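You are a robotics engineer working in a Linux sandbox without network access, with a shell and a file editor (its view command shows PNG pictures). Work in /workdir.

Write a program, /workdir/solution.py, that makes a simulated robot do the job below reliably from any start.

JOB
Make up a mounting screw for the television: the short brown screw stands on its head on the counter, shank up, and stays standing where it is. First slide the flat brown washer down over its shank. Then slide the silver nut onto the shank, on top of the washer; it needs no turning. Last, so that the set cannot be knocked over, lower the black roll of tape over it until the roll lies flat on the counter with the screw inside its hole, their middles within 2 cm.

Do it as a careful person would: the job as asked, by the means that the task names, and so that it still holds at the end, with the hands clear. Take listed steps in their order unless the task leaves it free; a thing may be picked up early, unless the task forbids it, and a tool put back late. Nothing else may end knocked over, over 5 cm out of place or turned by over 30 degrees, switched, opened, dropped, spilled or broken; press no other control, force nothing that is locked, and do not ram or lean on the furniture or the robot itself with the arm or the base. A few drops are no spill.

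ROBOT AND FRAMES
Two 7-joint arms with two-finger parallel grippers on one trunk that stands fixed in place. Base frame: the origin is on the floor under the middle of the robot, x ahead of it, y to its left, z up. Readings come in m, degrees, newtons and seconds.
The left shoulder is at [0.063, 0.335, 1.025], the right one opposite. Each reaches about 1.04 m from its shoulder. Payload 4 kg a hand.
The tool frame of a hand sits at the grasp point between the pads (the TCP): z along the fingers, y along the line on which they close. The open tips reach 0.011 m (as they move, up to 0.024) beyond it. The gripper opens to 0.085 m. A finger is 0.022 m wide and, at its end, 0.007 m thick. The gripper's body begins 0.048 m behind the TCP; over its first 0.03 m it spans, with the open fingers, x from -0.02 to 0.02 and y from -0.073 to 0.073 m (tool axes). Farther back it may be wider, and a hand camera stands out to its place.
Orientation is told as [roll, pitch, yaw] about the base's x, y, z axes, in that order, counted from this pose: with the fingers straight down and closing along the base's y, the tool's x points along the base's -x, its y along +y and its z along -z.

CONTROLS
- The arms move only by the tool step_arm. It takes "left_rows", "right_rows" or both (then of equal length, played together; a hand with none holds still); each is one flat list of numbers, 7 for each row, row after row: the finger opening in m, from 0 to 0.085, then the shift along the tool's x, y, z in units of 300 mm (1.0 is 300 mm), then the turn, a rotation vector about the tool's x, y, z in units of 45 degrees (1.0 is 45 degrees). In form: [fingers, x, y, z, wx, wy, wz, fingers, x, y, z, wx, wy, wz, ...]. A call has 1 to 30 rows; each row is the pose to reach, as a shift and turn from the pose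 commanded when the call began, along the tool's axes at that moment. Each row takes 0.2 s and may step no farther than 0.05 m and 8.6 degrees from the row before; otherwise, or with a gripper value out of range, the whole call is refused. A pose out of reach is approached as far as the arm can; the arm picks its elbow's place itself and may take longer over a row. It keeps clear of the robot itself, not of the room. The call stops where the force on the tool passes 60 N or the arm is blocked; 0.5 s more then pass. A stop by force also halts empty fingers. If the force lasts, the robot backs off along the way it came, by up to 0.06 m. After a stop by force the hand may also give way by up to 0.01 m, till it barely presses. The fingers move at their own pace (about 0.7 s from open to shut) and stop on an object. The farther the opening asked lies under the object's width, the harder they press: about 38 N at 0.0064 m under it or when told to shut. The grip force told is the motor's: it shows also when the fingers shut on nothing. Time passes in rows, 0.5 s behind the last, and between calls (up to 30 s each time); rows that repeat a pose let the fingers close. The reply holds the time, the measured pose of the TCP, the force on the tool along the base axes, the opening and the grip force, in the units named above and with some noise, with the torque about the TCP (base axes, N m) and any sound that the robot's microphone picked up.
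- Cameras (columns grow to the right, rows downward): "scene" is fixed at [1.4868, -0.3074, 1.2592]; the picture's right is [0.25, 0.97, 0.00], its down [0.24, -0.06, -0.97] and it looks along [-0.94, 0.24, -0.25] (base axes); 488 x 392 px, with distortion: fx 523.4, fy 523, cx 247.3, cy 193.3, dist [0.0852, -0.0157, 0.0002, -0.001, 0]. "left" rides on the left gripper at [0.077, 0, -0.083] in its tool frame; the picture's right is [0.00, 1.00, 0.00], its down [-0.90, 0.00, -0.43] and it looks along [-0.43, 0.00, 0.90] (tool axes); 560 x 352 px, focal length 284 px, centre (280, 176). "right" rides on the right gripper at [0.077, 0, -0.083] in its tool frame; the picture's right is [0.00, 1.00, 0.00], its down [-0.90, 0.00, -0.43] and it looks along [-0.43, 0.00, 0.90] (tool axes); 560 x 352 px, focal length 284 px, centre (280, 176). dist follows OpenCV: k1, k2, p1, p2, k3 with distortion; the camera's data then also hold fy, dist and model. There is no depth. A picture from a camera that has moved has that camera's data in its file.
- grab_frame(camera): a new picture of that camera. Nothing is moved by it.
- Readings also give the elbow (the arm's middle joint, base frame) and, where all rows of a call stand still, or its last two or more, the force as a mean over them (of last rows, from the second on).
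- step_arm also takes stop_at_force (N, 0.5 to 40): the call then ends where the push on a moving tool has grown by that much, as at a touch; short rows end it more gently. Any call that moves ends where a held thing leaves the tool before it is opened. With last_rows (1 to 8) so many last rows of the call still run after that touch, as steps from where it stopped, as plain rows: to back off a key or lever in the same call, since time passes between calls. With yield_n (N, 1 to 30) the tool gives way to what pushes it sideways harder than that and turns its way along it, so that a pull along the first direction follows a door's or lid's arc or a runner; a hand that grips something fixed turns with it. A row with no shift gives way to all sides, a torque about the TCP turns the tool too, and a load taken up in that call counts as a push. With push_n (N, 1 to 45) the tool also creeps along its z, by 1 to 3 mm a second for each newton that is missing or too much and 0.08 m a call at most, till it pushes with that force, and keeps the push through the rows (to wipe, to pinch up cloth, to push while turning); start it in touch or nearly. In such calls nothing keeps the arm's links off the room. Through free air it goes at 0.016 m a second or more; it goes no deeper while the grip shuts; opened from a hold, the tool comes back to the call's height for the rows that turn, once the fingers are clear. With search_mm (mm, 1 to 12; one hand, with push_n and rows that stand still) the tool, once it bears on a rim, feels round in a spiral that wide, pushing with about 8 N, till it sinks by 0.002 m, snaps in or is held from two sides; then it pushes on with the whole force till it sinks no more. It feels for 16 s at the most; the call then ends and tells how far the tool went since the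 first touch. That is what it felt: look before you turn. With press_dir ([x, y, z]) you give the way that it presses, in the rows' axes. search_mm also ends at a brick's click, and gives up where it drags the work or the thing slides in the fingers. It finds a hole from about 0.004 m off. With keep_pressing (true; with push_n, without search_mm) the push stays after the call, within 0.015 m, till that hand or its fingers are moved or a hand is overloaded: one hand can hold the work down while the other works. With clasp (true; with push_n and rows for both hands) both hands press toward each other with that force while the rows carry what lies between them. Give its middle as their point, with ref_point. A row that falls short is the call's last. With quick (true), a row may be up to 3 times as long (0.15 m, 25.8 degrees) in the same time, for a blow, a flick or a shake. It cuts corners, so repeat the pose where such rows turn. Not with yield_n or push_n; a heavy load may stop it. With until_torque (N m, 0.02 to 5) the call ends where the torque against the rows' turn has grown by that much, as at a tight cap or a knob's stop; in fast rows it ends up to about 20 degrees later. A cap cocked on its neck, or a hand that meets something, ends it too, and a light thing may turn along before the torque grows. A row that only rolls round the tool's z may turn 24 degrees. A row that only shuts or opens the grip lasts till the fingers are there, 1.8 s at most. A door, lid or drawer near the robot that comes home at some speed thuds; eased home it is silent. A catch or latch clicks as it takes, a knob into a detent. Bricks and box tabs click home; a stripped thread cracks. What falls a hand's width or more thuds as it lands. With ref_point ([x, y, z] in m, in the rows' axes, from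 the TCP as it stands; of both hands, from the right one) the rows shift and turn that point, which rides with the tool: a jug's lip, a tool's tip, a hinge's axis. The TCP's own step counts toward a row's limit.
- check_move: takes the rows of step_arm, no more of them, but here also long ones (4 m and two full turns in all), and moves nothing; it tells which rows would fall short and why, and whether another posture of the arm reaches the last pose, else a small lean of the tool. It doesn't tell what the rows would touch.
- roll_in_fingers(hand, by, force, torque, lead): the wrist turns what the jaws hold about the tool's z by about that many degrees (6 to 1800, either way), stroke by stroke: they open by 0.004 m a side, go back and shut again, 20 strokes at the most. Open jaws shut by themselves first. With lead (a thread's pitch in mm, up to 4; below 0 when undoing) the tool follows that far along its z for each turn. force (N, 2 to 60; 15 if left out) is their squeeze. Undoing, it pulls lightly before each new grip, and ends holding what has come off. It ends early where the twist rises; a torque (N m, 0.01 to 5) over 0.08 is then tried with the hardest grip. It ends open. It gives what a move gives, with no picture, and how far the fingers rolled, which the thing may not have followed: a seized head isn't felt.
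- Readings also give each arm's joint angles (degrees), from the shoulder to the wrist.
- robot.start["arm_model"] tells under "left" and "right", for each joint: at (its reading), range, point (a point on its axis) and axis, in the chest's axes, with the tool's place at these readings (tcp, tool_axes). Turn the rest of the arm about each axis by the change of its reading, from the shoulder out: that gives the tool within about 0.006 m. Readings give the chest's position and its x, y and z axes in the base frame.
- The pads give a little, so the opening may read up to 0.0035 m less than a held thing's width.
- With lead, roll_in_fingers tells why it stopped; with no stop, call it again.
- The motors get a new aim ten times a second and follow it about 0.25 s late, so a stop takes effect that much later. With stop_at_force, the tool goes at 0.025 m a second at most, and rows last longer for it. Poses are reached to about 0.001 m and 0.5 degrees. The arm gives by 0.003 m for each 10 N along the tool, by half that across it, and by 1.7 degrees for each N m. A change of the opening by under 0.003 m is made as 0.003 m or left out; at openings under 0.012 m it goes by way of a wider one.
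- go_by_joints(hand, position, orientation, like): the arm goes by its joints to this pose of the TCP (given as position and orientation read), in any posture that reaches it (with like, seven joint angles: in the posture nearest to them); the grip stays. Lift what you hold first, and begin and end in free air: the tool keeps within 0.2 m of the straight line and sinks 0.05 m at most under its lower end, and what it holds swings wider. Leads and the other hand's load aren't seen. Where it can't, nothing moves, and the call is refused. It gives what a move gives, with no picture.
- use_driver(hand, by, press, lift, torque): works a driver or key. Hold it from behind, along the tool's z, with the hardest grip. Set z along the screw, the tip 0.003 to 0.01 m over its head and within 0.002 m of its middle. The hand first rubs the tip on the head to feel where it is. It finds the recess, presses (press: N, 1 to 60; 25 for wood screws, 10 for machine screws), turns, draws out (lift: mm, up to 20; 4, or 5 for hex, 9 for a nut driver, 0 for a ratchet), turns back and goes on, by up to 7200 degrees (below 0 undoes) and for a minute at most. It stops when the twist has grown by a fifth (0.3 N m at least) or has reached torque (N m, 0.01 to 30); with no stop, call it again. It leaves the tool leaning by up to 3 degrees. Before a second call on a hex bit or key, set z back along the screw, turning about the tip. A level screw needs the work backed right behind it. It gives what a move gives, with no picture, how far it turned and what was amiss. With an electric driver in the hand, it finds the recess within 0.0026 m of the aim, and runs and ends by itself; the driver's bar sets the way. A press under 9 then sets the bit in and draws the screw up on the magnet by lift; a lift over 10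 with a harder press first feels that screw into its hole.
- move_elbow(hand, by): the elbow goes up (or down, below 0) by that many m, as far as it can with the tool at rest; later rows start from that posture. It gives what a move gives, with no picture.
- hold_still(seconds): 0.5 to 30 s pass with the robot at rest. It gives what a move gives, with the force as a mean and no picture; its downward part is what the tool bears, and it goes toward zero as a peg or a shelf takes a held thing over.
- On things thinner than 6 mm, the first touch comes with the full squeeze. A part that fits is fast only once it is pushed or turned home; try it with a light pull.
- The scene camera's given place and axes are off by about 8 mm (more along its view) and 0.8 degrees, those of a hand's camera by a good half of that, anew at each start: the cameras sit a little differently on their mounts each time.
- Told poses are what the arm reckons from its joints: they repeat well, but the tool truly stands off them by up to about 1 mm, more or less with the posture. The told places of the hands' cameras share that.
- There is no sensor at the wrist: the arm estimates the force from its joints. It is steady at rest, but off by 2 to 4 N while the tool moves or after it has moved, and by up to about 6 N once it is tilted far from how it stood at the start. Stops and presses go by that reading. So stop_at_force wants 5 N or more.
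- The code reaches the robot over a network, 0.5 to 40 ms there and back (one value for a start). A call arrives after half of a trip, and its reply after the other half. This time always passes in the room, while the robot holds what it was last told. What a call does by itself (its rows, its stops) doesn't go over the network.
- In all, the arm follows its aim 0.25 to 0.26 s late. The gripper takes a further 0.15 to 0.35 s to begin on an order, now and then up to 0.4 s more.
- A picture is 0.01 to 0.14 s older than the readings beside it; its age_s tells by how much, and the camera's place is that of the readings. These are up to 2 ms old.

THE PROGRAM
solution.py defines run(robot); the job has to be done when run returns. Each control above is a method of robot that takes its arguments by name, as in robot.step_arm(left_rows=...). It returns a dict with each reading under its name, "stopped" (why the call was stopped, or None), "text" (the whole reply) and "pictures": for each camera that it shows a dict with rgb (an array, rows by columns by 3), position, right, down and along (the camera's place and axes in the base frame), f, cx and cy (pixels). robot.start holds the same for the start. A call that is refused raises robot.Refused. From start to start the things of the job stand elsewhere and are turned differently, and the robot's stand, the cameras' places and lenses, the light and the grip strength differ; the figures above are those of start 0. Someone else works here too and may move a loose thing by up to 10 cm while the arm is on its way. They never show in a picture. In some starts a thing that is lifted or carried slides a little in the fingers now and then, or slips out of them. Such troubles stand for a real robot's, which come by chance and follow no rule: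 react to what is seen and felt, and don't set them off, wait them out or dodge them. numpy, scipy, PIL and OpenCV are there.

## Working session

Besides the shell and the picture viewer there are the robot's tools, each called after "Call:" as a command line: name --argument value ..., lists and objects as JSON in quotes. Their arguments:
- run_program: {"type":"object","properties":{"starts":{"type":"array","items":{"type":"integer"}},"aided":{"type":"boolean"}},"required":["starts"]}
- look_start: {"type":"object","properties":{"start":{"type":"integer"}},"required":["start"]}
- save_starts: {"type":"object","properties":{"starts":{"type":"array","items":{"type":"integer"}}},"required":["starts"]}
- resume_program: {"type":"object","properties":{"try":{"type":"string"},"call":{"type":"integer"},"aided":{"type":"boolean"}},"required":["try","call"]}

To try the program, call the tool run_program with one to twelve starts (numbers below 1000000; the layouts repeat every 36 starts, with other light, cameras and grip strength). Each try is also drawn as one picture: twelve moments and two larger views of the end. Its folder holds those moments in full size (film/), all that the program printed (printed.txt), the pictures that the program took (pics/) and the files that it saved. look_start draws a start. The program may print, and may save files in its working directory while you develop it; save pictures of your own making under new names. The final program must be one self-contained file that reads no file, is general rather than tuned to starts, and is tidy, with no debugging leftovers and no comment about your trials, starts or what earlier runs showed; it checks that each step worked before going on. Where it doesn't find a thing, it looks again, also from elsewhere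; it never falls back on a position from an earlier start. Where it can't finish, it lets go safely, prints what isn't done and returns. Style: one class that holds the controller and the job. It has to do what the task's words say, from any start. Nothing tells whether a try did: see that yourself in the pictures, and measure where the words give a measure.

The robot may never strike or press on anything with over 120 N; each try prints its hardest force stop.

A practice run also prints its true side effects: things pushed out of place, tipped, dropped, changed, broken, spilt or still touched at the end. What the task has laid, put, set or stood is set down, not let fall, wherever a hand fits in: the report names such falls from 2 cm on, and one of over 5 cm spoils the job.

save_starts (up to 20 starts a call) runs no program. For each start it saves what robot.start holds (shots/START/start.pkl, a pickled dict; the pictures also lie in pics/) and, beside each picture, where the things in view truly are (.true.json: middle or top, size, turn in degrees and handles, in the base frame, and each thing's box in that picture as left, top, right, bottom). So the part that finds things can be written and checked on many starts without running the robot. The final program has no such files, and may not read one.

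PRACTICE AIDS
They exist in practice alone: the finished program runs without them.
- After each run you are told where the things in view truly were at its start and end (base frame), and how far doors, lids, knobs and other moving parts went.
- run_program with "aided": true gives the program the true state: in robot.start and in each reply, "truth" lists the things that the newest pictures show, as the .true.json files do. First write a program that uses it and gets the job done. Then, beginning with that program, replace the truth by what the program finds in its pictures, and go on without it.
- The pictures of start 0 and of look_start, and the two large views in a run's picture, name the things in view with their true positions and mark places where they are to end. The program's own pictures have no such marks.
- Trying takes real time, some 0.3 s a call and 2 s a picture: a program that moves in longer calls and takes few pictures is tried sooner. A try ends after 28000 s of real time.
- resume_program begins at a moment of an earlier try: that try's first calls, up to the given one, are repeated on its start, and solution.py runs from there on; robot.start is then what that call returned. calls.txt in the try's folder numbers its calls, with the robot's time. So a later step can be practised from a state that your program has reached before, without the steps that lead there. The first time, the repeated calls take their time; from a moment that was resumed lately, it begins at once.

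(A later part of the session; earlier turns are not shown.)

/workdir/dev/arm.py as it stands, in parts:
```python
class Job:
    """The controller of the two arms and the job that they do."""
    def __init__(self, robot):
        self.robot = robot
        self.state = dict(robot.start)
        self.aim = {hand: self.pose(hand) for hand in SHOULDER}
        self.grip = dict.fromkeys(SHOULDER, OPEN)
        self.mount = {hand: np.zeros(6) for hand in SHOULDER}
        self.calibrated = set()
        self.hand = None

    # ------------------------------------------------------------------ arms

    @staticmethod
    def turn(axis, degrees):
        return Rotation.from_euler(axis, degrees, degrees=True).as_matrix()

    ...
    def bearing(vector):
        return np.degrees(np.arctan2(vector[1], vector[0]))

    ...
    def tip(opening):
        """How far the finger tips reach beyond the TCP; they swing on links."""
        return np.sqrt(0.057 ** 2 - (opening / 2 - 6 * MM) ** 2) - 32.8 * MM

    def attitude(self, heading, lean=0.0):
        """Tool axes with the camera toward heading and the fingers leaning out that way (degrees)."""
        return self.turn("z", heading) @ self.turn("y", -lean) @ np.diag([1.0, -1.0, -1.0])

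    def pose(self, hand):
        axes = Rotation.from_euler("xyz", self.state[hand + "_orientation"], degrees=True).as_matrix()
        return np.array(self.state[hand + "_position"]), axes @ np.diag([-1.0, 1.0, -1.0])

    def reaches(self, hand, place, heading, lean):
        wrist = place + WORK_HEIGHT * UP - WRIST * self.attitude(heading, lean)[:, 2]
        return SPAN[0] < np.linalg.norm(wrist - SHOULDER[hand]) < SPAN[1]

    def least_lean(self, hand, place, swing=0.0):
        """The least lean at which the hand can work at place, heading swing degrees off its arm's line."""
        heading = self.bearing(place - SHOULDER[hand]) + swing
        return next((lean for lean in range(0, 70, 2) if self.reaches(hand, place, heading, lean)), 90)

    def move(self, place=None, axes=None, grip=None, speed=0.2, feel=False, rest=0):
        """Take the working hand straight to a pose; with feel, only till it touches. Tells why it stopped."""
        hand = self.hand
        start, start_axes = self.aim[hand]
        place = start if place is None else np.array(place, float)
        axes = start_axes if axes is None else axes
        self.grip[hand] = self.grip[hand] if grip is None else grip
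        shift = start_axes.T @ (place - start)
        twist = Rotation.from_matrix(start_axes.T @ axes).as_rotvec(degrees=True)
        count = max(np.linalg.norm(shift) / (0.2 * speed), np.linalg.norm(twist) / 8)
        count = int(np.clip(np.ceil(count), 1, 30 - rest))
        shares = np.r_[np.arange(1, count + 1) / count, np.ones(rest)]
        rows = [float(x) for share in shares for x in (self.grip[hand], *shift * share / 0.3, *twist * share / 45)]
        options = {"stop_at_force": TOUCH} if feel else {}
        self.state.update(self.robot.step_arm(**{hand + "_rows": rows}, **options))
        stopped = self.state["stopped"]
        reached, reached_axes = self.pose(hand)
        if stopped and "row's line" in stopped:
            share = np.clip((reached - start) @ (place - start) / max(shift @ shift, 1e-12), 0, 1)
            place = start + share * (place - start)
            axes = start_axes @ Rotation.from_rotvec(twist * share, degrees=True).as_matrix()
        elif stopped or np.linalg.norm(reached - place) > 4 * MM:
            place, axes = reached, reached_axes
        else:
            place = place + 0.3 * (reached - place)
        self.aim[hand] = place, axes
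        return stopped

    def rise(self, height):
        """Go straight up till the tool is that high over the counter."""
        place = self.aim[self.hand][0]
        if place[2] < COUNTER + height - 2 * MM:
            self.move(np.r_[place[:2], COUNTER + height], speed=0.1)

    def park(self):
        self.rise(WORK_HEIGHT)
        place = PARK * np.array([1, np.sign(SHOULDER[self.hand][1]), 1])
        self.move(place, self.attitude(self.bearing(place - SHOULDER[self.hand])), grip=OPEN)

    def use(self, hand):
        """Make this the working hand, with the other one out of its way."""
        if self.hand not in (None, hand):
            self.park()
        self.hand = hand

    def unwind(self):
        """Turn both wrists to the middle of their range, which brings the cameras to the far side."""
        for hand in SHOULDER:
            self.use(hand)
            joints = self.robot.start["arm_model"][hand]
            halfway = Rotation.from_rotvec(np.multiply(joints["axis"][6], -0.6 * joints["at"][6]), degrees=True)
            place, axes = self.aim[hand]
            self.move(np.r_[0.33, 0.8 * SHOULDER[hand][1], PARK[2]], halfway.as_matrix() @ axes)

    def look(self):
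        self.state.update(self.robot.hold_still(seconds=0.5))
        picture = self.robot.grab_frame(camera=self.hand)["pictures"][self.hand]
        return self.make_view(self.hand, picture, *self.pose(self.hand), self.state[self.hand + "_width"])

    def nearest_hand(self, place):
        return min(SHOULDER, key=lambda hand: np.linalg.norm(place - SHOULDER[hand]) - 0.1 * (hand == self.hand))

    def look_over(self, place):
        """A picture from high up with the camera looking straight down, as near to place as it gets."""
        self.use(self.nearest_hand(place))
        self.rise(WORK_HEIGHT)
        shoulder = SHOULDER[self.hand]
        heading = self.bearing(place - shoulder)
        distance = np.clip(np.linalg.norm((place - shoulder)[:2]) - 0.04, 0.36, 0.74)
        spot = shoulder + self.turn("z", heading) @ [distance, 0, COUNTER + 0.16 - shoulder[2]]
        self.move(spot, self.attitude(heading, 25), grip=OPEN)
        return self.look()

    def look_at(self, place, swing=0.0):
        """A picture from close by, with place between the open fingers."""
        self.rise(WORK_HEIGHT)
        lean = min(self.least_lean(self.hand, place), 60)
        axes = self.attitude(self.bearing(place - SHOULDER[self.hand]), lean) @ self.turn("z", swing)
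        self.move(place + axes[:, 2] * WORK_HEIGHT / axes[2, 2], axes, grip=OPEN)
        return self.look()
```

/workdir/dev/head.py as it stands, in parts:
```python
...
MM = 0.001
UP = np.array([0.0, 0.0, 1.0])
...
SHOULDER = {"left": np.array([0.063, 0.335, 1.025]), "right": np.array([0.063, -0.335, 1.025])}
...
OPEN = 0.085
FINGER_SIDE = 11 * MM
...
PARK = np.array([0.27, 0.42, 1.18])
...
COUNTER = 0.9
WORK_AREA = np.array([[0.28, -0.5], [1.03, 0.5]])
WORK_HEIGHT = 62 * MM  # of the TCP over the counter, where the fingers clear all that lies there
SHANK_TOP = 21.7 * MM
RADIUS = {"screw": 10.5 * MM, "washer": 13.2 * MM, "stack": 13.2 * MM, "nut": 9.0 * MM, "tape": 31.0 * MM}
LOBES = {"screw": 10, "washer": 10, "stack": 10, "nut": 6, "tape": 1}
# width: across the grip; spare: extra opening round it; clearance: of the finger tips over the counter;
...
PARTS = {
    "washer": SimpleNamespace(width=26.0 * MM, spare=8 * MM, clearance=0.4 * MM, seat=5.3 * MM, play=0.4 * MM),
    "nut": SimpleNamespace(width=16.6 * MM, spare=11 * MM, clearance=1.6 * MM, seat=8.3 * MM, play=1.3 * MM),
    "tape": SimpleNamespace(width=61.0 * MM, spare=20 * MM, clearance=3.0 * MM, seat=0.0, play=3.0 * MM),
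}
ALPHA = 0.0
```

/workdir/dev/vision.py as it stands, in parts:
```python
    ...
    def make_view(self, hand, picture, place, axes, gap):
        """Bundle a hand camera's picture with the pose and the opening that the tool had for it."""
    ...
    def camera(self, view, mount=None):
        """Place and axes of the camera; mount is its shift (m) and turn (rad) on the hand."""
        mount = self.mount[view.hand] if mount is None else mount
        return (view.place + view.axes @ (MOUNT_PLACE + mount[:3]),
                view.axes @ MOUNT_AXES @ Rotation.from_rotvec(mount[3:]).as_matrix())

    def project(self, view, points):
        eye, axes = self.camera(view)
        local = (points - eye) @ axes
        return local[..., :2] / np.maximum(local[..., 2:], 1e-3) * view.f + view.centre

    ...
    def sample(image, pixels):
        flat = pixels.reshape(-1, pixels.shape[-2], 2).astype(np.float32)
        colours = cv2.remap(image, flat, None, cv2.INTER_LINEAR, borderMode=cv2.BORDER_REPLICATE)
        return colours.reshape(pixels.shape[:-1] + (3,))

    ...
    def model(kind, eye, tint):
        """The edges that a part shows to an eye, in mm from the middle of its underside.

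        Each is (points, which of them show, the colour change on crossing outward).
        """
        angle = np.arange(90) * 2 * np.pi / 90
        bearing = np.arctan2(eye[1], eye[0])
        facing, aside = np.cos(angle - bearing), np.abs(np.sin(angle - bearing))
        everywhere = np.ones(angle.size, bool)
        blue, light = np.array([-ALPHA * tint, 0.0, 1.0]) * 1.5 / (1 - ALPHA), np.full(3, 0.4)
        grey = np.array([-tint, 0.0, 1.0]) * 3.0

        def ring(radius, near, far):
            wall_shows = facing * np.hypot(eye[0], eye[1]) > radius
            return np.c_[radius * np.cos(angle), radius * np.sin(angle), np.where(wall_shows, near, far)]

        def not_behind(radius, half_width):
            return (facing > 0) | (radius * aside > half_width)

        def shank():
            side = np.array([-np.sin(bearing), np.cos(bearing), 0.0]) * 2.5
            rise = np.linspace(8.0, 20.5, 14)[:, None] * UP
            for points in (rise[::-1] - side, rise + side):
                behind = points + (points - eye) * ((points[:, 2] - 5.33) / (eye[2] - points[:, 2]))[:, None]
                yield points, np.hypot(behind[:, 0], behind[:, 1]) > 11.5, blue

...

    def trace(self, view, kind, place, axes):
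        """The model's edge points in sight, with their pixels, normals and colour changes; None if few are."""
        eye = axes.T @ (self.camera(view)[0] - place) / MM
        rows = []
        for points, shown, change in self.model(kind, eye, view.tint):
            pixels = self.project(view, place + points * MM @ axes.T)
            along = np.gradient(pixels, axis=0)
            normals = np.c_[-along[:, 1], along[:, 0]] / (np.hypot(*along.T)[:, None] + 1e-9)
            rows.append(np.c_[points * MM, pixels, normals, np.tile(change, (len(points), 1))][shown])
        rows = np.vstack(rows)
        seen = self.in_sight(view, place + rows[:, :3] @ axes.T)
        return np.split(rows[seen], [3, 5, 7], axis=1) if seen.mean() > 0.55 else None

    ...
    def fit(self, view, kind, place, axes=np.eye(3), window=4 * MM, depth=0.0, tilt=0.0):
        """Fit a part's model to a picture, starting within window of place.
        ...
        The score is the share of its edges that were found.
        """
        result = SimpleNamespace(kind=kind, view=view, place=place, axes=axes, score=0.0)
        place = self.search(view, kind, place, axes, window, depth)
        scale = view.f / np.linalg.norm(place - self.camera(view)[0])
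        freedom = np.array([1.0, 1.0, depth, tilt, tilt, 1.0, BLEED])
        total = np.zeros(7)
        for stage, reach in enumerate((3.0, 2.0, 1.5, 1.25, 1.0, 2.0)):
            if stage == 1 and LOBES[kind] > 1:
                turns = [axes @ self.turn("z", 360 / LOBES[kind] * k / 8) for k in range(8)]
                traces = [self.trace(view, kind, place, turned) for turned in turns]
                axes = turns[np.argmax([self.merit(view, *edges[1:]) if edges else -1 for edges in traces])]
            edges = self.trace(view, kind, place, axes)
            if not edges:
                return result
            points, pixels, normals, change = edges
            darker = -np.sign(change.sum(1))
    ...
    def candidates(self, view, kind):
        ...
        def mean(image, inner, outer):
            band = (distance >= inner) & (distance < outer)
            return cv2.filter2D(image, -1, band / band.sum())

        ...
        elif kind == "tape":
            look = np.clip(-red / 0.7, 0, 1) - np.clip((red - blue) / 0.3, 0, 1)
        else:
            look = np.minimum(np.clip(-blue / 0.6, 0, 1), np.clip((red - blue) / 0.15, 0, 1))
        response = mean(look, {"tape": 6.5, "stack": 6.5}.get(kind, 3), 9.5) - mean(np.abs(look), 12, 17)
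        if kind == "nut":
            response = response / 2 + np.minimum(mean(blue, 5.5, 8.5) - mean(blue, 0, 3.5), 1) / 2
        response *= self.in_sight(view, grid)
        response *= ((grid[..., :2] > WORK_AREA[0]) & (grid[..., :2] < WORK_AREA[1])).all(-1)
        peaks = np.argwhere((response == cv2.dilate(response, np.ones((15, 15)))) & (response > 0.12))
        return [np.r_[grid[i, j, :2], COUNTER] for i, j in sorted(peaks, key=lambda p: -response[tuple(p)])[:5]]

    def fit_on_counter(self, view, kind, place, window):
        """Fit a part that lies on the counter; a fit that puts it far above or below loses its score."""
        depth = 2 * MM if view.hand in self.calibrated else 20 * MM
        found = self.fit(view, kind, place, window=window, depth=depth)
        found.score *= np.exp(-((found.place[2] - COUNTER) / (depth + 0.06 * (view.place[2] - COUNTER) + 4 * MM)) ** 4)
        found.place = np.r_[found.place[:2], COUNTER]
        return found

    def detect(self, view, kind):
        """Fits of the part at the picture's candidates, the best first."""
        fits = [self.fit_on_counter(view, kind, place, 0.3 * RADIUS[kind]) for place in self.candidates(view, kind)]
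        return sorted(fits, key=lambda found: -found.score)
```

```bash
cd /workdir && python3 - <<'E'
s=open('dev/vision.py').read()
s=s.replace('''        blue, light = np.array([-ALPHA * tint, 0.0, 1.0]) * 1.5 / (1 - ALPHA), np.full(3, 0.4)
        grey = np.array([-tint, 0.0, 1.0]) * 3.0
''','''        off_brown = np.array([-0.35 * tint, 0.0, 1.0]) * 2.3
        off_grey = np.array([tint, 0.0, -1.0]) * 3.0
        lighter = np.full(3, 0.4)
''')
a=s.index("        def shank():"); b=s.index("    def trace(")
t=s[a:b].replace('-grey','off_grey').replace('blue','off_brown').replace('light)','lighter)')
t=t.replace('''            return [(ring(rim, 0.4, 1.8), everywhere, off_brown), (ring(2.8''','''            return [(ring(rim, 0.4, 1.8), everywhere, off_brown),
                    (ring(2.8''')
s=s[:a]+t+s[b:]
a=s.index("    def fit_on_counter("); b=s.index("    def detect(")
s=s[:a]+'''    def fit_on_counter(self, view, kind, place, window):
        """Fit a part that lies on the counter; a fit at the wrong scale loses its score."""
        found = self.fit(view, kind, place, window=window, depth=2 * MM if view.hand in self.calibrated else 20 * MM)
        eye = self.camera(view)[0]
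        found.score *= np.exp(-((found.place[2] - COUNTER) / (eye[2] - COUNTER) / 0.2) ** 6)
        if kind == "screw" and found.score > 0.3:
            beneath = eye + (found.place - eye) * (COUNTER - eye[2]) / (found.place[2] - eye[2])
            found.score *= self.fit_on_counter(view, "washer", beneath, 5 * MM).score < 0.7
        found.place = np.r_[found.place[:2], COUNTER]
        return found

    def flats(self, found):
        """The direction that one of the part's flat sides faces, in degrees."""
        if found.kind != "nut":
            return self.bearing(found.axes[:, 0]) + 180 / LOBES[found.kind]
        # A streak on the nut's top runs to the middle of each side.
        angle = np.arange(120) * 2 * np.pi / 120
        circles = np.array([np.c_[r * np.cos(angle), r * np.sin(angle), np.full(120, 7.9)] for r in (5.5, 6.2, 6.9, 7.4)])
        shade = np.log(self.sample(found.view.image, self.project(found.view, found.place + circles * MM)) + 20)
        shade = shade.mean((0, 2))
        streaks = np.abs(2 * shade - np.roll(shade, 4) - np.roll(shade, -4))
        return np.degrees(np.angle(streaks @ np.exp(6j * angle))) / 6

'''+s[b:]
s=s.replace("if stage == 1 and LOBES[kind] > 1:","if stage == 1 and LOBES[kind] == 10:")
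s=s.replace("        response *= ((grid[..., :2] > WORK_AREA[0]) & (grid[..., :2] < WORK_AREA[1])).all(-1)\n","        near, far = TAPE_AREA if kind == \"tape\" else PARTS_AREA\n        response *= ((grid[..., :2] > near) & (grid[..., :2] < far)).all(-1)\n")
open('dev/vision.py','w').write(s)
s=open('dev/head.py').read()
s=s.replace("ALPHA = 0.0\n","")
s=s.replace("WORK_AREA = np.array([[0.28, -0.5], [1.03, 0.5]])\n","""PARTS_AREA = ((0.28, -0.5), (0.8, 0.5))
TAPE_AREA = ((0.3, -0.5), (1.05, 0.45))
LOOKOUTS = ((0.47, 0.2), (0.47, -0.22), (0.68, -0.22), (0.85, -0.2), (0.68, 0.18), (0.55, 0.0),
            (0.4, -0.08), (0.42, -0.36), (0.62, -0.36), (0.78, -0.03), (0.6, 0.33), (0.4, 0.36))
""")
s=s.replace("SHANK_TOP = 21.7 * MM\n","SHANK_TOP = 21.7 * MM\nCARRY_HEIGHT = 28 * MM  # of a carried part's underside\n")
s+='''SURE = 0.6  # the score from which a fit is believed
GRASPS = 8  # for each part
THREADINGS = 12  # for each grasp
'''
open('dev/head.py','w').write(s)
s=open('dev/arm.py').read()
s=s.replace('''        self.hand = None
''','''        self.hand = None
        self.held = None
        self.base = "screw"  # becomes "stack" once the washer hides the screw's head
        self.places = {}
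        self.hints = {kind: [] for kind in RADIUS}
''')
s=s.replace('''        self.aim[hand] = place, axes
        return stopped
''','''        self.aim[hand] = place, axes
        if self.held and (stopped and "left the tool" in stopped or not self.grips(self.held.kind)):
            self.places[self.held.kind] = np.r_[self.held_pose()[0][:2], COUNTER]
            self.held = None
            raise RuntimeError("it slipped out of the fingers")
        return stopped

    def grips(self, kind):
        return abs(self.state[self.hand + "_width"] - PARTS[kind].width) < 3.5 * MM
''')
a=s.index("    def unwind("); b=s.index("    def look(self)")
s=s[:a]+'''    def get_ready(self):
        """Park both hands with the elbows up and the wrists in the middle of their range."""
        for self.hand, shoulder in SHOULDER.items():
            side = np.sign(shoulder[1])
            place = PARK * np.array([1, side, 1]) + 0.04 * UP
            heading = self.bearing(place - shoulder)
            self.rise(place[2] - COUNTER)
            self.move(place)
            self.state.update(self.robot.go_by_joints(
                hand=self.hand, position=place.tolist(), orientation=[0.0, 0.0, float(heading % 360 - 180)],
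                like=[float(-side * heading), 0.0, 0.0, 80.0, 0.0, 100.0, 0.0]))
            self.aim[self.hand] = self.pose(self.hand)
        self.hand = None

'''+s[b:]
a=s.index("    def nearest_hand("); b=s.index("    def look_over(")
s=s[:a]+'''    def best_hand(self, *places):
        """The hand that reaches all these places with the least lean."""
        def effort(hand):
            lean = max(self.least_lean(hand, place) for place in places)
            return lean + 10 * max(np.linalg.norm(place - SHOULDER[hand]) for place in places) - (hand == self.hand)
        return min(SHOULDER, key=effort)

'''+s[b:]
s=s.replace("self.use(self.nearest_hand(place))","self.use(self.best_hand(place))")
open('dev/arm.py','w').write(s)
E
cat > dev/job.py <<'E'

    # ------------------------------------------------------------------ finding

    def note(self, view, kinds):
        """Keep the likely places of these parts that a picture shows."""
        for kind in kinds:
            self.hints[kind] += [found for found in self.detect(view, kind) if found.score > SURE - 0.1]

    def inspect(self, kind, place):
        """Look at a place from close by, and if need be from one side too. Gives the part's fit there, or None."""
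        for swing in (0, 35):
            view = self.look_at(place, swing)
            found = self.fit_on_counter(view, kind, place, 18 * MM)
            if found.score > SURE:
                return found
            self.note(view, [kind])
            if found.score < 0.35:
                break
        return None

    def find(self, kind):
        """Search the counter for a part till a close look shows it, beginning where it was seen last."""
        lookouts = [np.r_[spot, COUNTER] for spot in LOOKOUTS]
        last = self.places.pop(kind, None)
        if last is not None:
            lookouts = [last] + sorted(lookouts, key=lambda spot: np.linalg.norm(spot - last))
            self.hints[kind] = []
        screw = [] if kind == self.base else [self.places[self.base]]
        tried = screw * (kind != "tape")
        while True:
            while self.hints[kind]:
                self.hints[kind].sort(key=lambda found: found.score)
                hint = self.hints[kind].pop()
                if any(np.linalg.norm(hint.place - place) < 12 * MM for place in tried):
                    continue
                tried = tried + [hint.place] * (hint.score < 0.75)
                self.use(self.best_hand(hint.place, *screw))
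                found = self.inspect(kind, hint.place)
                if found:
                    self.places[kind] = found.place
                    return found
                lookouts = [hint.place] * (hint.score > 0.75) + lookouts
            if not lookouts:
                raise LookupError(f"the {kind} is nowhere to be seen")
            self.note(self.look_over(lookouts.pop(0)), [kind] + [other for other in PARTS if other not in self.places])

    def calibrate(self):
        """Work out how the camera sits on the working hand, from pictures of the screw from all sides."""
        hand, place = self.hand, self.places[self.base]
        heading = self.bearing(place - SHOULDER[hand])
        self.rise(WORK_HEIGHT)
        fits = []
        for swing, ahead, aside, above in ((0, 0, 0, 60), (-70, 0, 0, 0), (-70, -70, 0, 0), (0, -30, 60, 0),
                                           (0, -30, -60, 0), (70, -70, 0, 0), (70, 0, 0, 0), (0, 0, 0, 0)):
            spot = place + self.turn("z", heading + swing) @ [ahead, aside, above] * MM
            lean = self.least_lean(hand, spot)
            self.move(spot + (45 + lean) * MM * UP, self.attitude(heading, lean) @ self.turn("z", -swing), grip=OPEN)
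            fits.append(self.fit(self.look(), self.base, place, window=18 * MM, depth=20 * MM))
        middle = 5.5 * MM * UP

        def errors(guess, good):
            misses = []
            for found in good:
                seen, expected = ((point + middle - eye) @ axes for point, (eye, axes) in (
                    (found.place, self.camera(found.view)), (np.r_[guess[6:], COUNTER], self.camera(found.view, guess[:6]))))
                misses += list((expected[:2] / expected[2] - seen[:2] / seen[2]) * found.view.f / 0.3)
            return np.r_[misses, guess[:3] / (6 * MM), guess[3:6] / 0.008]

        for _ in range(3):
            good = [found for found in fits if found.score > SURE]
            solved = least_squares(errors, np.r_[self.mount[hand], place[:2]], x_scale=MM, loss="soft_l1", args=(good,))
            self.mount[hand], place = solved.x[:6], np.r_[solved.x[6:], COUNTER]
            fits = [self.fit(found.view, self.base, place, window=0) for found in fits]
        if sum(found.score > SURE and np.linalg.norm(found.place - place) < MM for found in fits) < 6:
            self.mount[hand] = np.zeros(6)
            self.find(self.base)
            raise RuntimeError("the pictures of the screw disagree")
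        self.places[self.base] = place
        self.calibrated.add(hand)

    # ------------------------------------------------------------------ handling

    def stance(self, place, lean):
        """The heading nearest to the arm's line with which the hand works at place with that lean."""
        line = self.bearing(place - SHOULDER[self.hand])
        return next((line + swing for swing in (0, 20, -20, 40, -40, 60, -60)
                     if self.reaches(self.hand, place, line + swing, lean)), line)

    def plan_grasp(self, found):
        """Heading and lean that take a part by two flats, clear of the screw, and reach the screw as well."""
        part, screw = PARTS[found.kind], self.places[self.base]
        line = self.bearing(found.place - SHOULDER[self.hand])
        pitch = 360 / LOBES[found.kind] if found.kind != "tape" else 15
        first = (self.flats(found) + 90 - line) % pitch if found.kind != "tape" else 0

        def lean_for(swing):
            return max(self.least_lean(self.hand, found.place, swing), self.least_lean(self.hand, screw))

        def effort(swing):
            x, y, _ = np.abs((screw - found.place) @ self.turn("z", line + swing))
            finger = np.array([FINGER_SIDE + 0.3 * MM * lean_for(swing), 6 * MM])
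            room = np.linalg.norm(np.maximum(np.abs([x, y - (part.width + part.spare) / 2 - 6 * MM]) - finger, 0))
            return abs(swing) + 3 * lean_for(swing) + 30 * max(RADIUS[self.base] + 6 * MM - room, 0) / MM

        swing = min((swing for swing in np.arange(first - 180, 180, pitch) if abs(swing) < 110), key=effort)
        return line + swing, min(lean_for(swing), 68)

    def grasp_point(self, kind, place, heading, lean):
        """The TCP's place when the fingers grip a part with their lowest corners on the counter."""
        tips = self.turn("z", heading) @ [min(0.7 * lean, 6.5) * MM, 0, FINGER_SIDE * np.sin(np.radians(lean))]
        return place + tips - self.attitude(heading, lean)[:, 2] * self.tip(PARTS[kind].width)

    def pick(self, kind):
        """Find a part, take it by its sides and lift it a little."""
        part = PARTS[kind]
        found = self.find(kind)
        if self.hand not in self.calibrated:
            self.calibrate()
            found = self.inspect(kind, found.place)
            if not found:
                raise RuntimeError("it is no longer where it was")
        heading, lean = self.plan_grasp(found)
        opening = part.width + part.spare
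        self.move(self.grasp_point(kind, found.place, heading, lean) + CARRY_HEIGHT * UP,
                  self.attitude(heading, lean), grip=opening, rest=2)
        found = self.fit_on_counter(self.look(), kind, found.place, 6 * MM)
        if found.score < SURE:
            raise RuntimeError("it is no longer where it was")
        point = self.grasp_point(kind, found.place, heading, lean)
        growth = (self.tip(part.width) - self.tip(opening)) * np.cos(np.radians(lean))
        self.move(point + (6 * MM - growth) * UP, speed=0.025, feel=True)
        self.feel_down(point - (growth + 4 * MM) * UP)
        floor = self.pose(self.hand)[0][2] + growth
        if abs(floor - point[2]) > 2.2 * MM:
            raise RuntimeError("the fingers did not come down on the counter")
        self.move(np.r_[point[:2], floor + part.clearance])
        self.move(grip=part.width - 8 * MM, rest=4)
        view = self.look()
        found = self.fit(view, kind, found.place, found.axes, window=5 * MM)
        if not self.grips(kind) or found.score < SURE - 0.1:
            self.move(grip=opening, rest=3)
            raise RuntimeError("the fingers did not take it")
        away = found.place - self.places[self.base]
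        shift = away * max(RADIUS[kind] + 0.03 - np.linalg.norm(away), 0) / np.linalg.norm(away) * (kind != "tape")
        self.held = SimpleNamespace(kind=kind, home=found.place + shift, home_heading=heading, heading=heading, lean=lean)
        self.hold_as(found)
        if shift.any():
            self.carry(self.held.home + 2 * MM * UP, speed=0.03)
        self.carry(self.held.home + CARRY_HEIGHT * UP, speed=0.06)

    def feel_down(self, place):
        """Lower the hand slowly toward place till it touches; a stop that the next step passes was no touch."""
        self.move(place, speed=0.01, feel=True)

    def hold_as(self, found):
        """Keep a fit of the held part as its pose in the hand."""
        self.held.place = found.view.axes.T @ (found.place - found.view.place)
        self.held.axes = found.view.axes.T @ found.axes

    def held_pose(self):
        place, axes = self.pose(self.hand)
        return place + axes @ self.held.place, axes @ self.held.axes

    def carry(self, target, **options):
        """Bring the middle of the held part's underside to target, with the part level."""
        axes = self.attitude(self.held.heading, self.held.lean)
        axes = Rotation.from_rotvec(np.cross(axes @ self.held.axes[:, 2], UP)).as_matrix() @ axes
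        return self.move(target - axes @ self.held.place, axes, **options)

    def release(self):
        part = PARTS[self.held.kind]
        self.places[self.held.kind] = np.r_[self.held_pose()[0][:2], COUNTER]
        self.held = None
        self.move(grip=part.width + part.spare, rest=4)
        self.rise(WORK_HEIGHT)

    def put_back(self):
        """Set the held part down where it was taken from."""
        self.carry(np.r_[self.held_pose()[0][:2], COUNTER + CARRY_HEIGHT], speed=0.03)
        self.held.heading = self.held.home_heading
        self.carry(self.held.home + CARRY_HEIGHT * UP)
        self.carry(self.held.home - 6 * MM * UP, speed=0.012, feel=True)
        self.release()

    def take_aim(self):
        """Hold the part just short of the screw and measure both in one picture. Gives the screw's place."""
        held, screw = self.held, self.places[self.base]
        held.heading = self.stance(screw, held.lean)
        self.carry(screw + self.turn("z", held.heading) @ [-RADIUS[held.kind] - 16 * MM, 0, CARRY_HEIGHT])
        view = self.look()
        found = self.fit(view, held.kind, *self.held_pose(), window=5 * MM, tilt=0.1)
        if found.score < SURE - 0.1 or found.axes[2, 2] < np.cos(np.radians(12)):
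            raise RuntimeError("it has shifted in the fingers")
        self.hold_as(found)
        found = self.fit_on_counter(view, self.base, screw, 6 * MM)
        if found.score < SURE:
            self.put_back()
            self.find(self.base)
            raise RuntimeError("the screw is no longer where it was")
        self.places[self.base] = found.place
        return found.place

    def line_up(self, target):
        """Come down to just over the shank till the arm's readings put the part on target. Gives the aim for that."""
        aim = target.copy()
        for approach in range(5):
            self.carry(aim + CARRY_HEIGHT * UP, speed=0.05)
            self.carry(aim + (SHANK_TOP + 1.5 * MM) * UP, speed=0.01)
            miss = (self.held_pose()[0] - target) * [1, 1, 0]
            if np.linalg.norm(miss) < PARTS[self.held.kind].play * (0.5 + 0.1 * approach) or approach == 4:
                break
            aim -= 0.4 * miss
        return aim

    def thread(self):
        """Lower the held part over the screw till it rests on its seat, and let go of it there."""
        part = PARTS[self.held.kind]
        for attempt in range(THREADINGS):
            screw = self.take_aim()
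            # Later attempts spiral out round the measured place.
            spiral = self.turn("z", 137.5 * attempt) @ [0.6 * part.play * np.sqrt(max(attempt - 1, 0)), 0, 0]
            aim = self.line_up(screw + spiral)
            for _ in range(2):
                self.carry(aim + (part.seat - 3 * MM) * UP, speed=0.01, feel=True)
                height = self.held_pose()[0][2] - COUNTER
                if height < part.seat + 2.5 * MM:
                    self.release()
                    return
                if height > SHANK_TOP - 3 * MM:
                    self.held.place += 0.5 * (SHANK_TOP - height) * self.pose(self.hand)[1][2]
                    break
            self.carry(aim + CARRY_HEIGHT * UP, speed=0.02)
        raise RuntimeError("it does not go over the shank")

    def is_seated(self, kind):
        """Whether a picture, from one side or another, shows the part level at its place round the screw."""
        part, screw = PARTS[kind], self.places[self.base]
        model, level = ("stack", 0.0) if kind == "washer" else (kind, part.seat)
        for swing in (0, 40, -40):
            view = self.look_at(screw, swing)
            found = self.fit(view, model, screw + level * UP, window=part.play + 3 * MM, tilt=0.1 * (kind == "tape"))
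            if found.score > SURE and found.axes[2, 2] > np.cos(np.radians(4)):
                if np.linalg.norm((found.place - screw)[:2]) < part.play + 2.5 * MM:
                    return True
        return False

    # ------------------------------------------------------------------ the job

    def fit_part(self, kind):
        """Bring one part onto the screw, starting over after any mishap."""
        for _ in range(GRASPS):
            lifted = False
            try:
                self.pick(kind)
                lifted = True
                self.thread()
            except RuntimeError as trouble:
                print(f"{kind}: {trouble}")
                if self.held:
                    self.put_back()
                self.rise(WORK_HEIGHT)
            near = kind in self.places and np.linalg.norm(self.places[kind] - self.places[self.base]) < 0.015
            if lifted and near and self.is_seated(kind):
                return
        raise LookupError(f"no way was found to bring the {kind} onto the screw")

    def work(self):
        for hand in SHOULDER:
            view = self.make_view(hand, self.robot.start["pictures"][hand], *self.pose(hand), OPEN)
            self.note(view, ["screw", *PARTS])
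        self.get_ready()
        self.find("screw")
        for kind in PARTS:
            self.fit_part(kind)
            if kind == "washer":
                self.base = "stack"
                self.places["stack"] = self.places["washer"]
        self.park()


def run(robot):
    Job(robot).work()
E
cat > dev/debug.py <<'E'


import pickle,traceback
def run(robot):
    np.set_printoptions(suppress=True,precision=2,linewidth=220)
    j=Job(robot); views=[]; log=open('log.txt','w'); ctx=[]; last={}
    def L(*a): print(f"{j.state['t']:6.1f}",'  '*len(ctx),*a,file=log,flush=True)
    gf=robot.grab_frame
    class R:
        start=robot.start; Refused=robot.Refused
        def __getattr__(s,n): return getattr(robot,n)
        def grab_frame(s,camera):
            r=gf(camera=camera); p,A=j.pose(camera)
            views.append(dict(r['pictures'][camera],p=p,R=A,hand=camera,width=j.state[camera+'_width'],truth=r.get('truth',[]),tag='/'.join(ctx),mount=j.mount[camera].copy(),held=j.held and dict(vars(j.held)),t=j.state['t']))
            T={t['name'].split()[-1]:(t['centre'],t.get('tilt')) for t in r.get('truth',[]) if t['name'].split()[-1] in RADIUS}
            ch={k:v for k,v in T.items() if last.get(k)!=v}; last.update(T)
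            L('PIC',len(views)-1,camera,ch or ''); return r
    j.robot=R()
    def wrap(name,show=None,quiet=False):
        f=getattr(j,name)
        def g(*a,**k):
            if not quiet: L(name,*[x for x in a if isinstance(x,(str,np.ndarray))]); ctx.append(name)
            try: r=f(*a,**k)
            finally:
                if not quiet: ctx.pop()
            if show: show(r,*a,**k)
            return r
        setattr(j,name,g)
    for n in ('find','inspect','pick','take_aim','thread','put_back','release','look_over','park'): wrap(n)
    wrap('is_seated',lambda r,*a:L('seated',r))
    wrap('calibrate',lambda r:L('mount',j.mount[j.hand][:3]*1000,np.degrees(j.mount[j.hand][3:]),j.places[j.base]*1000))
    wrap('plan_grasp',lambda r,f:L('grasp',j.hand,np.array(r),'flats',round(j.flats(f),1)),True)
    wrap('hold_as',lambda r,f:L('held',j.held.place*1000,'tilt',np.degrees(f.axes[:2,2]),'w',j.state[j.hand+'_width'],j.state[j.hand+'_grasp_force']),True)
    wrap('note',lambda r,v,ks:L('hints',{k:[(round(float(h.score),2),h.place[:2].round(3).tolist()) for h in j.hints[k]] for k in ks}),True)
    wrap('detect',quiet=True); det=j.detect; mute=[0]
    def det2(*a):
        mute[0]=1
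        try: return det(*a)
        finally: mute[0]=0
    j.detect=det2
    wrap('fit',lambda r,*a,**k:mute[0] or L('fit',r.kind,r.place*1000,round(r.score,2)),True)
    def mv(r,place=None,*a,**k):
        h=j.hand
        if r or k.get('feel') or (j.held and k.get('speed')==.01) or (place is not None and np.linalg.norm(j.pose(h)[0]-place)>.003):
            L('move',(j.pose(h)[0]-place)*1000 if place is not None else '', 'part-screw' if j.held else '',(j.held_pose()[0]-j.places[j.base])*1000 if j.held else '',j.state[h+'_wrist_force'],(r or '')[:90])
    wrap('move',mv,True)
    import builtins
    globals()['print']=lambda *a,**k:(builtins.print(*a,**k),None if k else L('***',*a))
    try: j.work()
    except Exception: traceback.print_exc(); L(traceback.format_exc())
    pickle.dump(views,open('frames.pkl','wb'))
E
cat > build.sh <<'E'
#!/bin/bash
cd /workdir; cat dev/head.py dev/arm.py dev/vision.py dev/job.py > solution.py
[ "$1" = debug ] && cat dev/debug.py >> solution.py
python3 -c "import solution" && wc -l solution.py
E
chmod +x build.sh; ./build.sh debug; python3 dev/t_set.py
```

```text
760 solution.py
42.287479877471924
('screw', 0) true [0.63 0.84 0.86 0.9  0.9  0.98 0.99 0.99 0.99 0.99 0.99 0.99] maxerr 0.010475738173152357
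  false [(0.81, [0.5, -0.04], '71.7'), (0.56, [0.29, 0.0], '41.7'), (0.47, [0.42, -0.27], '17.6'), (0.46, [0.43, -0.31], '17.7'), (0.43, [0.42, 0.15], '57.8'), (0.43, [0.35, 0.19], '6.6')]
  low [('16.6', np.float64(0.63))]
('screw', 1) true [0.48 0.53 0.75 0.77 0.78 0.85 0.87 0.9  0.9  0.92 0.94 0.94] maxerr 0.01629372758727978
  false [(0.55, [0.39, -0.11], '34.0'), (0.53, [0.37, -0.18], '57.0'), (0.51, [0.77, 0.35], '16.4'), (0.51, [0.34, 0.16], '54.3'), (0.5, [0.37, -0.18], '54.0'), (0.49, [0.77, -0.23], '60.2')]
  low [('16.0', np.float64(0.48)), ('17.0', np.float64(0.53))]
('washer', 0) true [0.86 0.9  0.91 0.92 0.94 0.94 0.95 0.95 0.95 0.96 0.97 0.97] maxerr 0.011687575691861695
  false [(0.47, [0.49, -0.24], '17.9'), (0.42, [0.43, -0.23], '16.10'), (0.39, [0.64, 0.12], '12.11'), (0.39, [0.37, 0.14], '60.9'), (0.39, [0.37, 0.12], '60.11'), (0.29, [0.32, -0.11], '33.10')]
  low []
  yaw [-18.  18.  18.  17. -18.  18. -18.  17. -18. -18. -17. -18.  18.  18.  17. -18. -17.  17. -17. -17. -17. -18. -17. -17.  17.  18.  17.  18.  18. -15.  18.  18. -18.  18.  18.  18.]
('washer', 1) true [0.92 0.92 0.92 0.92 0.93 0.93 0.93 0.95 0.95 0.95 0.96 0.97] maxerr 0.01337958994710586
  false [(0.47, [0.3, -0.12], '16.5'), (0.47, [0.38, -0.16], '34.0'), (0.47, [0.29, 0.17], '71.3'), (0.46, [0.8, 0.35], '17.4'), (0.46, [0.78, 0.2], '60.4'), (0.45, [0.36, 0.17], '12.3')]
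  low []
('nut', 0) true [0.65 0.67 0.68 0.69 0.71 0.72 0.72 0.8  0.82 0.82 0.82 0.83] maxerr 0.007744125955985875
  false [(0.36, [0.34, -0.42], '6.13'), (0.35, [0.4, -0.38], '41.12'), (0.34, [0.39, -0.42], '60.12'), (0.33, [0.63, 0.01], '71.14'), (0.32, [0.43, -0.25], '17.12'), (0.32, [0.37, -0.3], '17.13')]
  low [('16.13', np.float64(0.67)), ('57.12', np.float64(0.65)), ('6.13', np.float64(0.68)), ('6.14', np.float64(0.69))]
  yaw [ -6.  -5.  -6.  -7.  -5.  -3.  -4.   4.   3. -23. -23. -16.   9.   7.   9. -21. -19. -17.   6.   5.   5.   4.   7.   1. -24. -25. -25. -15. -14. -15.  26.  25. -29.  22.  21.  24.]
('nut', 1) true [0.59 0.6  0.68 0.71 0.73 0.73 0.75 0.77 0.78 0.83 0.83 0.84] maxerr 0.021417554208412484
  false [(0.46, [0.74, 0.29], '54.4'), (0.44, [0.32, 0.03], '41.5'), (0.43, [0.44, -0.33], '54.0'), (0.43, [0.31, 0.17], '71.3'), (0.42, [0.36, 0.16], '16.3'), (0.42, [0.32, 0.03], '71.5')]
  low [('12.5', np.float64(0.68)), ('44.5', np.float64(0.6)), ('71.5', np.float64(0.59))]
('tape', 0) true [0.93 0.94 0.94 0.94 0.95 0.96 0.96 0.96 0.96 0.97 0.97 0.97] maxerr 0.009303745732367818
  false [(0.22, [1.01, 0.04], '34.15'), (0.18, [0.93, 0.04], '16.16'), (0.18, [0.92, -0.01], '34.16'), (0.18, [0.95, 0.13], '6.16'), (0.17, [0.89, -0.0], '6.15'), (0.13, [0.93, -0.0], '34.17')]
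  low []
('tape', 1) true [0.93 0.94 0.95 0.95 0.97 0.97 0.97 0.97 0.98 0.98 0.99 0.99] maxerr 0.02195760090649941
  false [(0.26, [0.38, -0.02], '34.5'), (0.26, [0.29, 0.19], '71.3'), (0.24, [0.79, 0.06], '33.4'), (0.24, [0.73, 0.06], '41.5'), (0.23, [0.35, 0.03], '16.5'), (0.23, [0.38, 0.17], '33.3')]
  low []
```

Call:
run_program --starts '[15,16,34]' --aided true

```text
start 15: the program ran to its end; ended at 31 s after 6 calls; force stops 0; side effects: none; picture: runs/010_start15/film.png
truly, at the start (base frame, m): tube washer middle [0.607, 0.196, 0.901], turned -104.0 degrees; tube screw middle [0.535, 0.264, 0.911], turned -90.0 degrees; nut middle [0.529, -0.128, 0.904], turned -42.0 degrees; insulating tape middle [0.643, -0.105, 0.909], turned -157.0 degrees; counter front strip top [0.51, 0.075, 0.9], turned -90.0 degrees
truly, at the end (base frame, m): tube washer middle [0.607, 0.196, 0.901], turned -104.0 degrees; tube screw middle [0.535, 0.264, 0.911], turned -90.0 degrees; nut middle [0.529, -0.128, 0.904], turned -42.0 degrees; insulating tape middle [0.643, -0.105, 0.909], turned -157.0 degrees; counter front strip top [0.51, 0.075, 0.9], turned -90.0 degrees; enamel mug middle [0.47, -0.555, 0.94], turned 180.0 degrees; water bottle middle [0.59, -0.555, 1.006], turned -90.0 degrees
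Traceback (most recent call last):
  File "solution.py", line 758, in run
    try: j.work()
         ~~~~~~^^
  File "solution.py", line 699, in work
    self.find("screw")
    ~~~~~~~~~^^^^^^^^^
  File "solution.py", line 732, in g
    try: r=f(*a,**k)
           ~^^^^^^^^
  File "solution.py", line 463, in find
    tried = tried + [hint.place] * (hint.score < 0.75)
                    ~~~~~~~~~~~~~^~~~~~~~~~~~~~~~~~~~~
TypeError: can't multiply sequence by non-int of type 'numpy.bool'

start 16: the program ran to its end; ended at 28 s after 6 calls; force stops 0; side effects: none; picture: runs/010_start16/film.png
truly, at the start (base frame, m): tube washer middle [0.532, -0.092, 0.901], turned -64.0 degrees; tube screw middle [0.448, -0.218, 0.911], turned -90.0 degrees; nut middle [0.386, -0.222, 0.904], turned 6.0 degrees; insulating tape middle [0.844, -0.104, 0.909], turned 0.0 degrees; counter front strip top [0.51, 0.025, 0.9], turned -90.0 degrees; lid middle [0.59, -0.605, 1.11], turned -90.0 degrees; enamel mug middle [0.47, -0.605, 0.94], turned 180.0 degrees; water bottle middle [0.59, -0.605, 1.006], turned -90.0 degrees
truly, at the end (base frame, m): tube washer middle [0.532, -0.092, 0.901], turned -64.0 degrees; tube screw middle [0.448, -0.218, 0.911], turned -90.0 degrees; nut middle [0.386, -0.222, 0.904], turned 6.0 degrees; insulating tape middle [0.844, -0.104, 0.909], turned 0.0 degrees; counter front strip top [0.51, 0.025, 0.9], turned -90.0 degrees; lid middle [0.59, -0.605, 1.11], turned -90.0 degrees; enamel mug middle [0.47, -0.605, 0.94], turned 180.0 degrees; water bottle middle [0.59, -0.605, 1.006], turned -90.0 degrees; kettle lid middle [0.478, -0.755, 1.037], turned 180.0 degrees
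Traceback (most recent call last):
  File "solution.py", line 758, in run
    try: j.work()
         ~~~~~~^^
  File "solution.py", line 699, in work
    self.find("screw")
    ~~~~~~~~~^^^^^^^^^
  File "solution.py", line 732, in g
    try: r=f(*a,**k)
           ~^^^^^^^^
  File "solution.py", line 463, in find
    tried = tried + [hint.place] * (hint.score < 0.75)
                    ~~~~~~~~~~~~~^~~~~~~~~~~~~~~~~~~~~
TypeError: can't multiply sequence by non-int of type 'numpy.bool'

start 34: the program ran to its end; ended at 31 s after 6 calls; force stops 0; side effects: none; picture: runs/010_start34/film.png
truly, at the start (base frame, m): tube washer middle [0.655, 0.059, 0.901], turned -133.0 degrees; tube screw middle [0.553, 0.162, 0.911], turned -90.0 degrees; nut middle [0.661, 0.003, 0.904], turned -128.0 degrees; insulating tape middle [0.927, -0.12, 0.909], turned 28.0 degrees; counter front strip top [0.56, 0.025, 0.9], turned -90.0 degrees
truly, at the end (base frame, m): tube washer middle [0.655, 0.059, 0.901], turned -133.0 degrees; tube screw middle [0.553, 0.162, 0.911], turned -90.0 degrees; nut middle [0.661, 0.003, 0.904], turned -128.0 degrees; insulating tape middle [0.927, -0.12, 0.909], turned 28.0 degrees; counter front strip top [0.56, 0.025, 0.9], turned -90.0 degrees
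Traceback (most recent call last):
  File "solution.py", line 758, in run
    try: j.work()
         ~~~~~~^^
  File "solution.py", line 699, in work
    self.find("screw")
    ~~~~~~~~~^^^^^^^^^
  File "solution.py", line 732, in g
    try: r=f(*a,**k)
           ~^^^^^^^^
  File "solution.py", line 463, in find
    tried = tried + [hint.place] * (hint.score < 0.75)
                    ~~~~~~~~~~~~~^~~~~~~~~~~~~~~~~~~~~
TypeError: can't multiply sequence by non-int of type 'numpy.bool'
```

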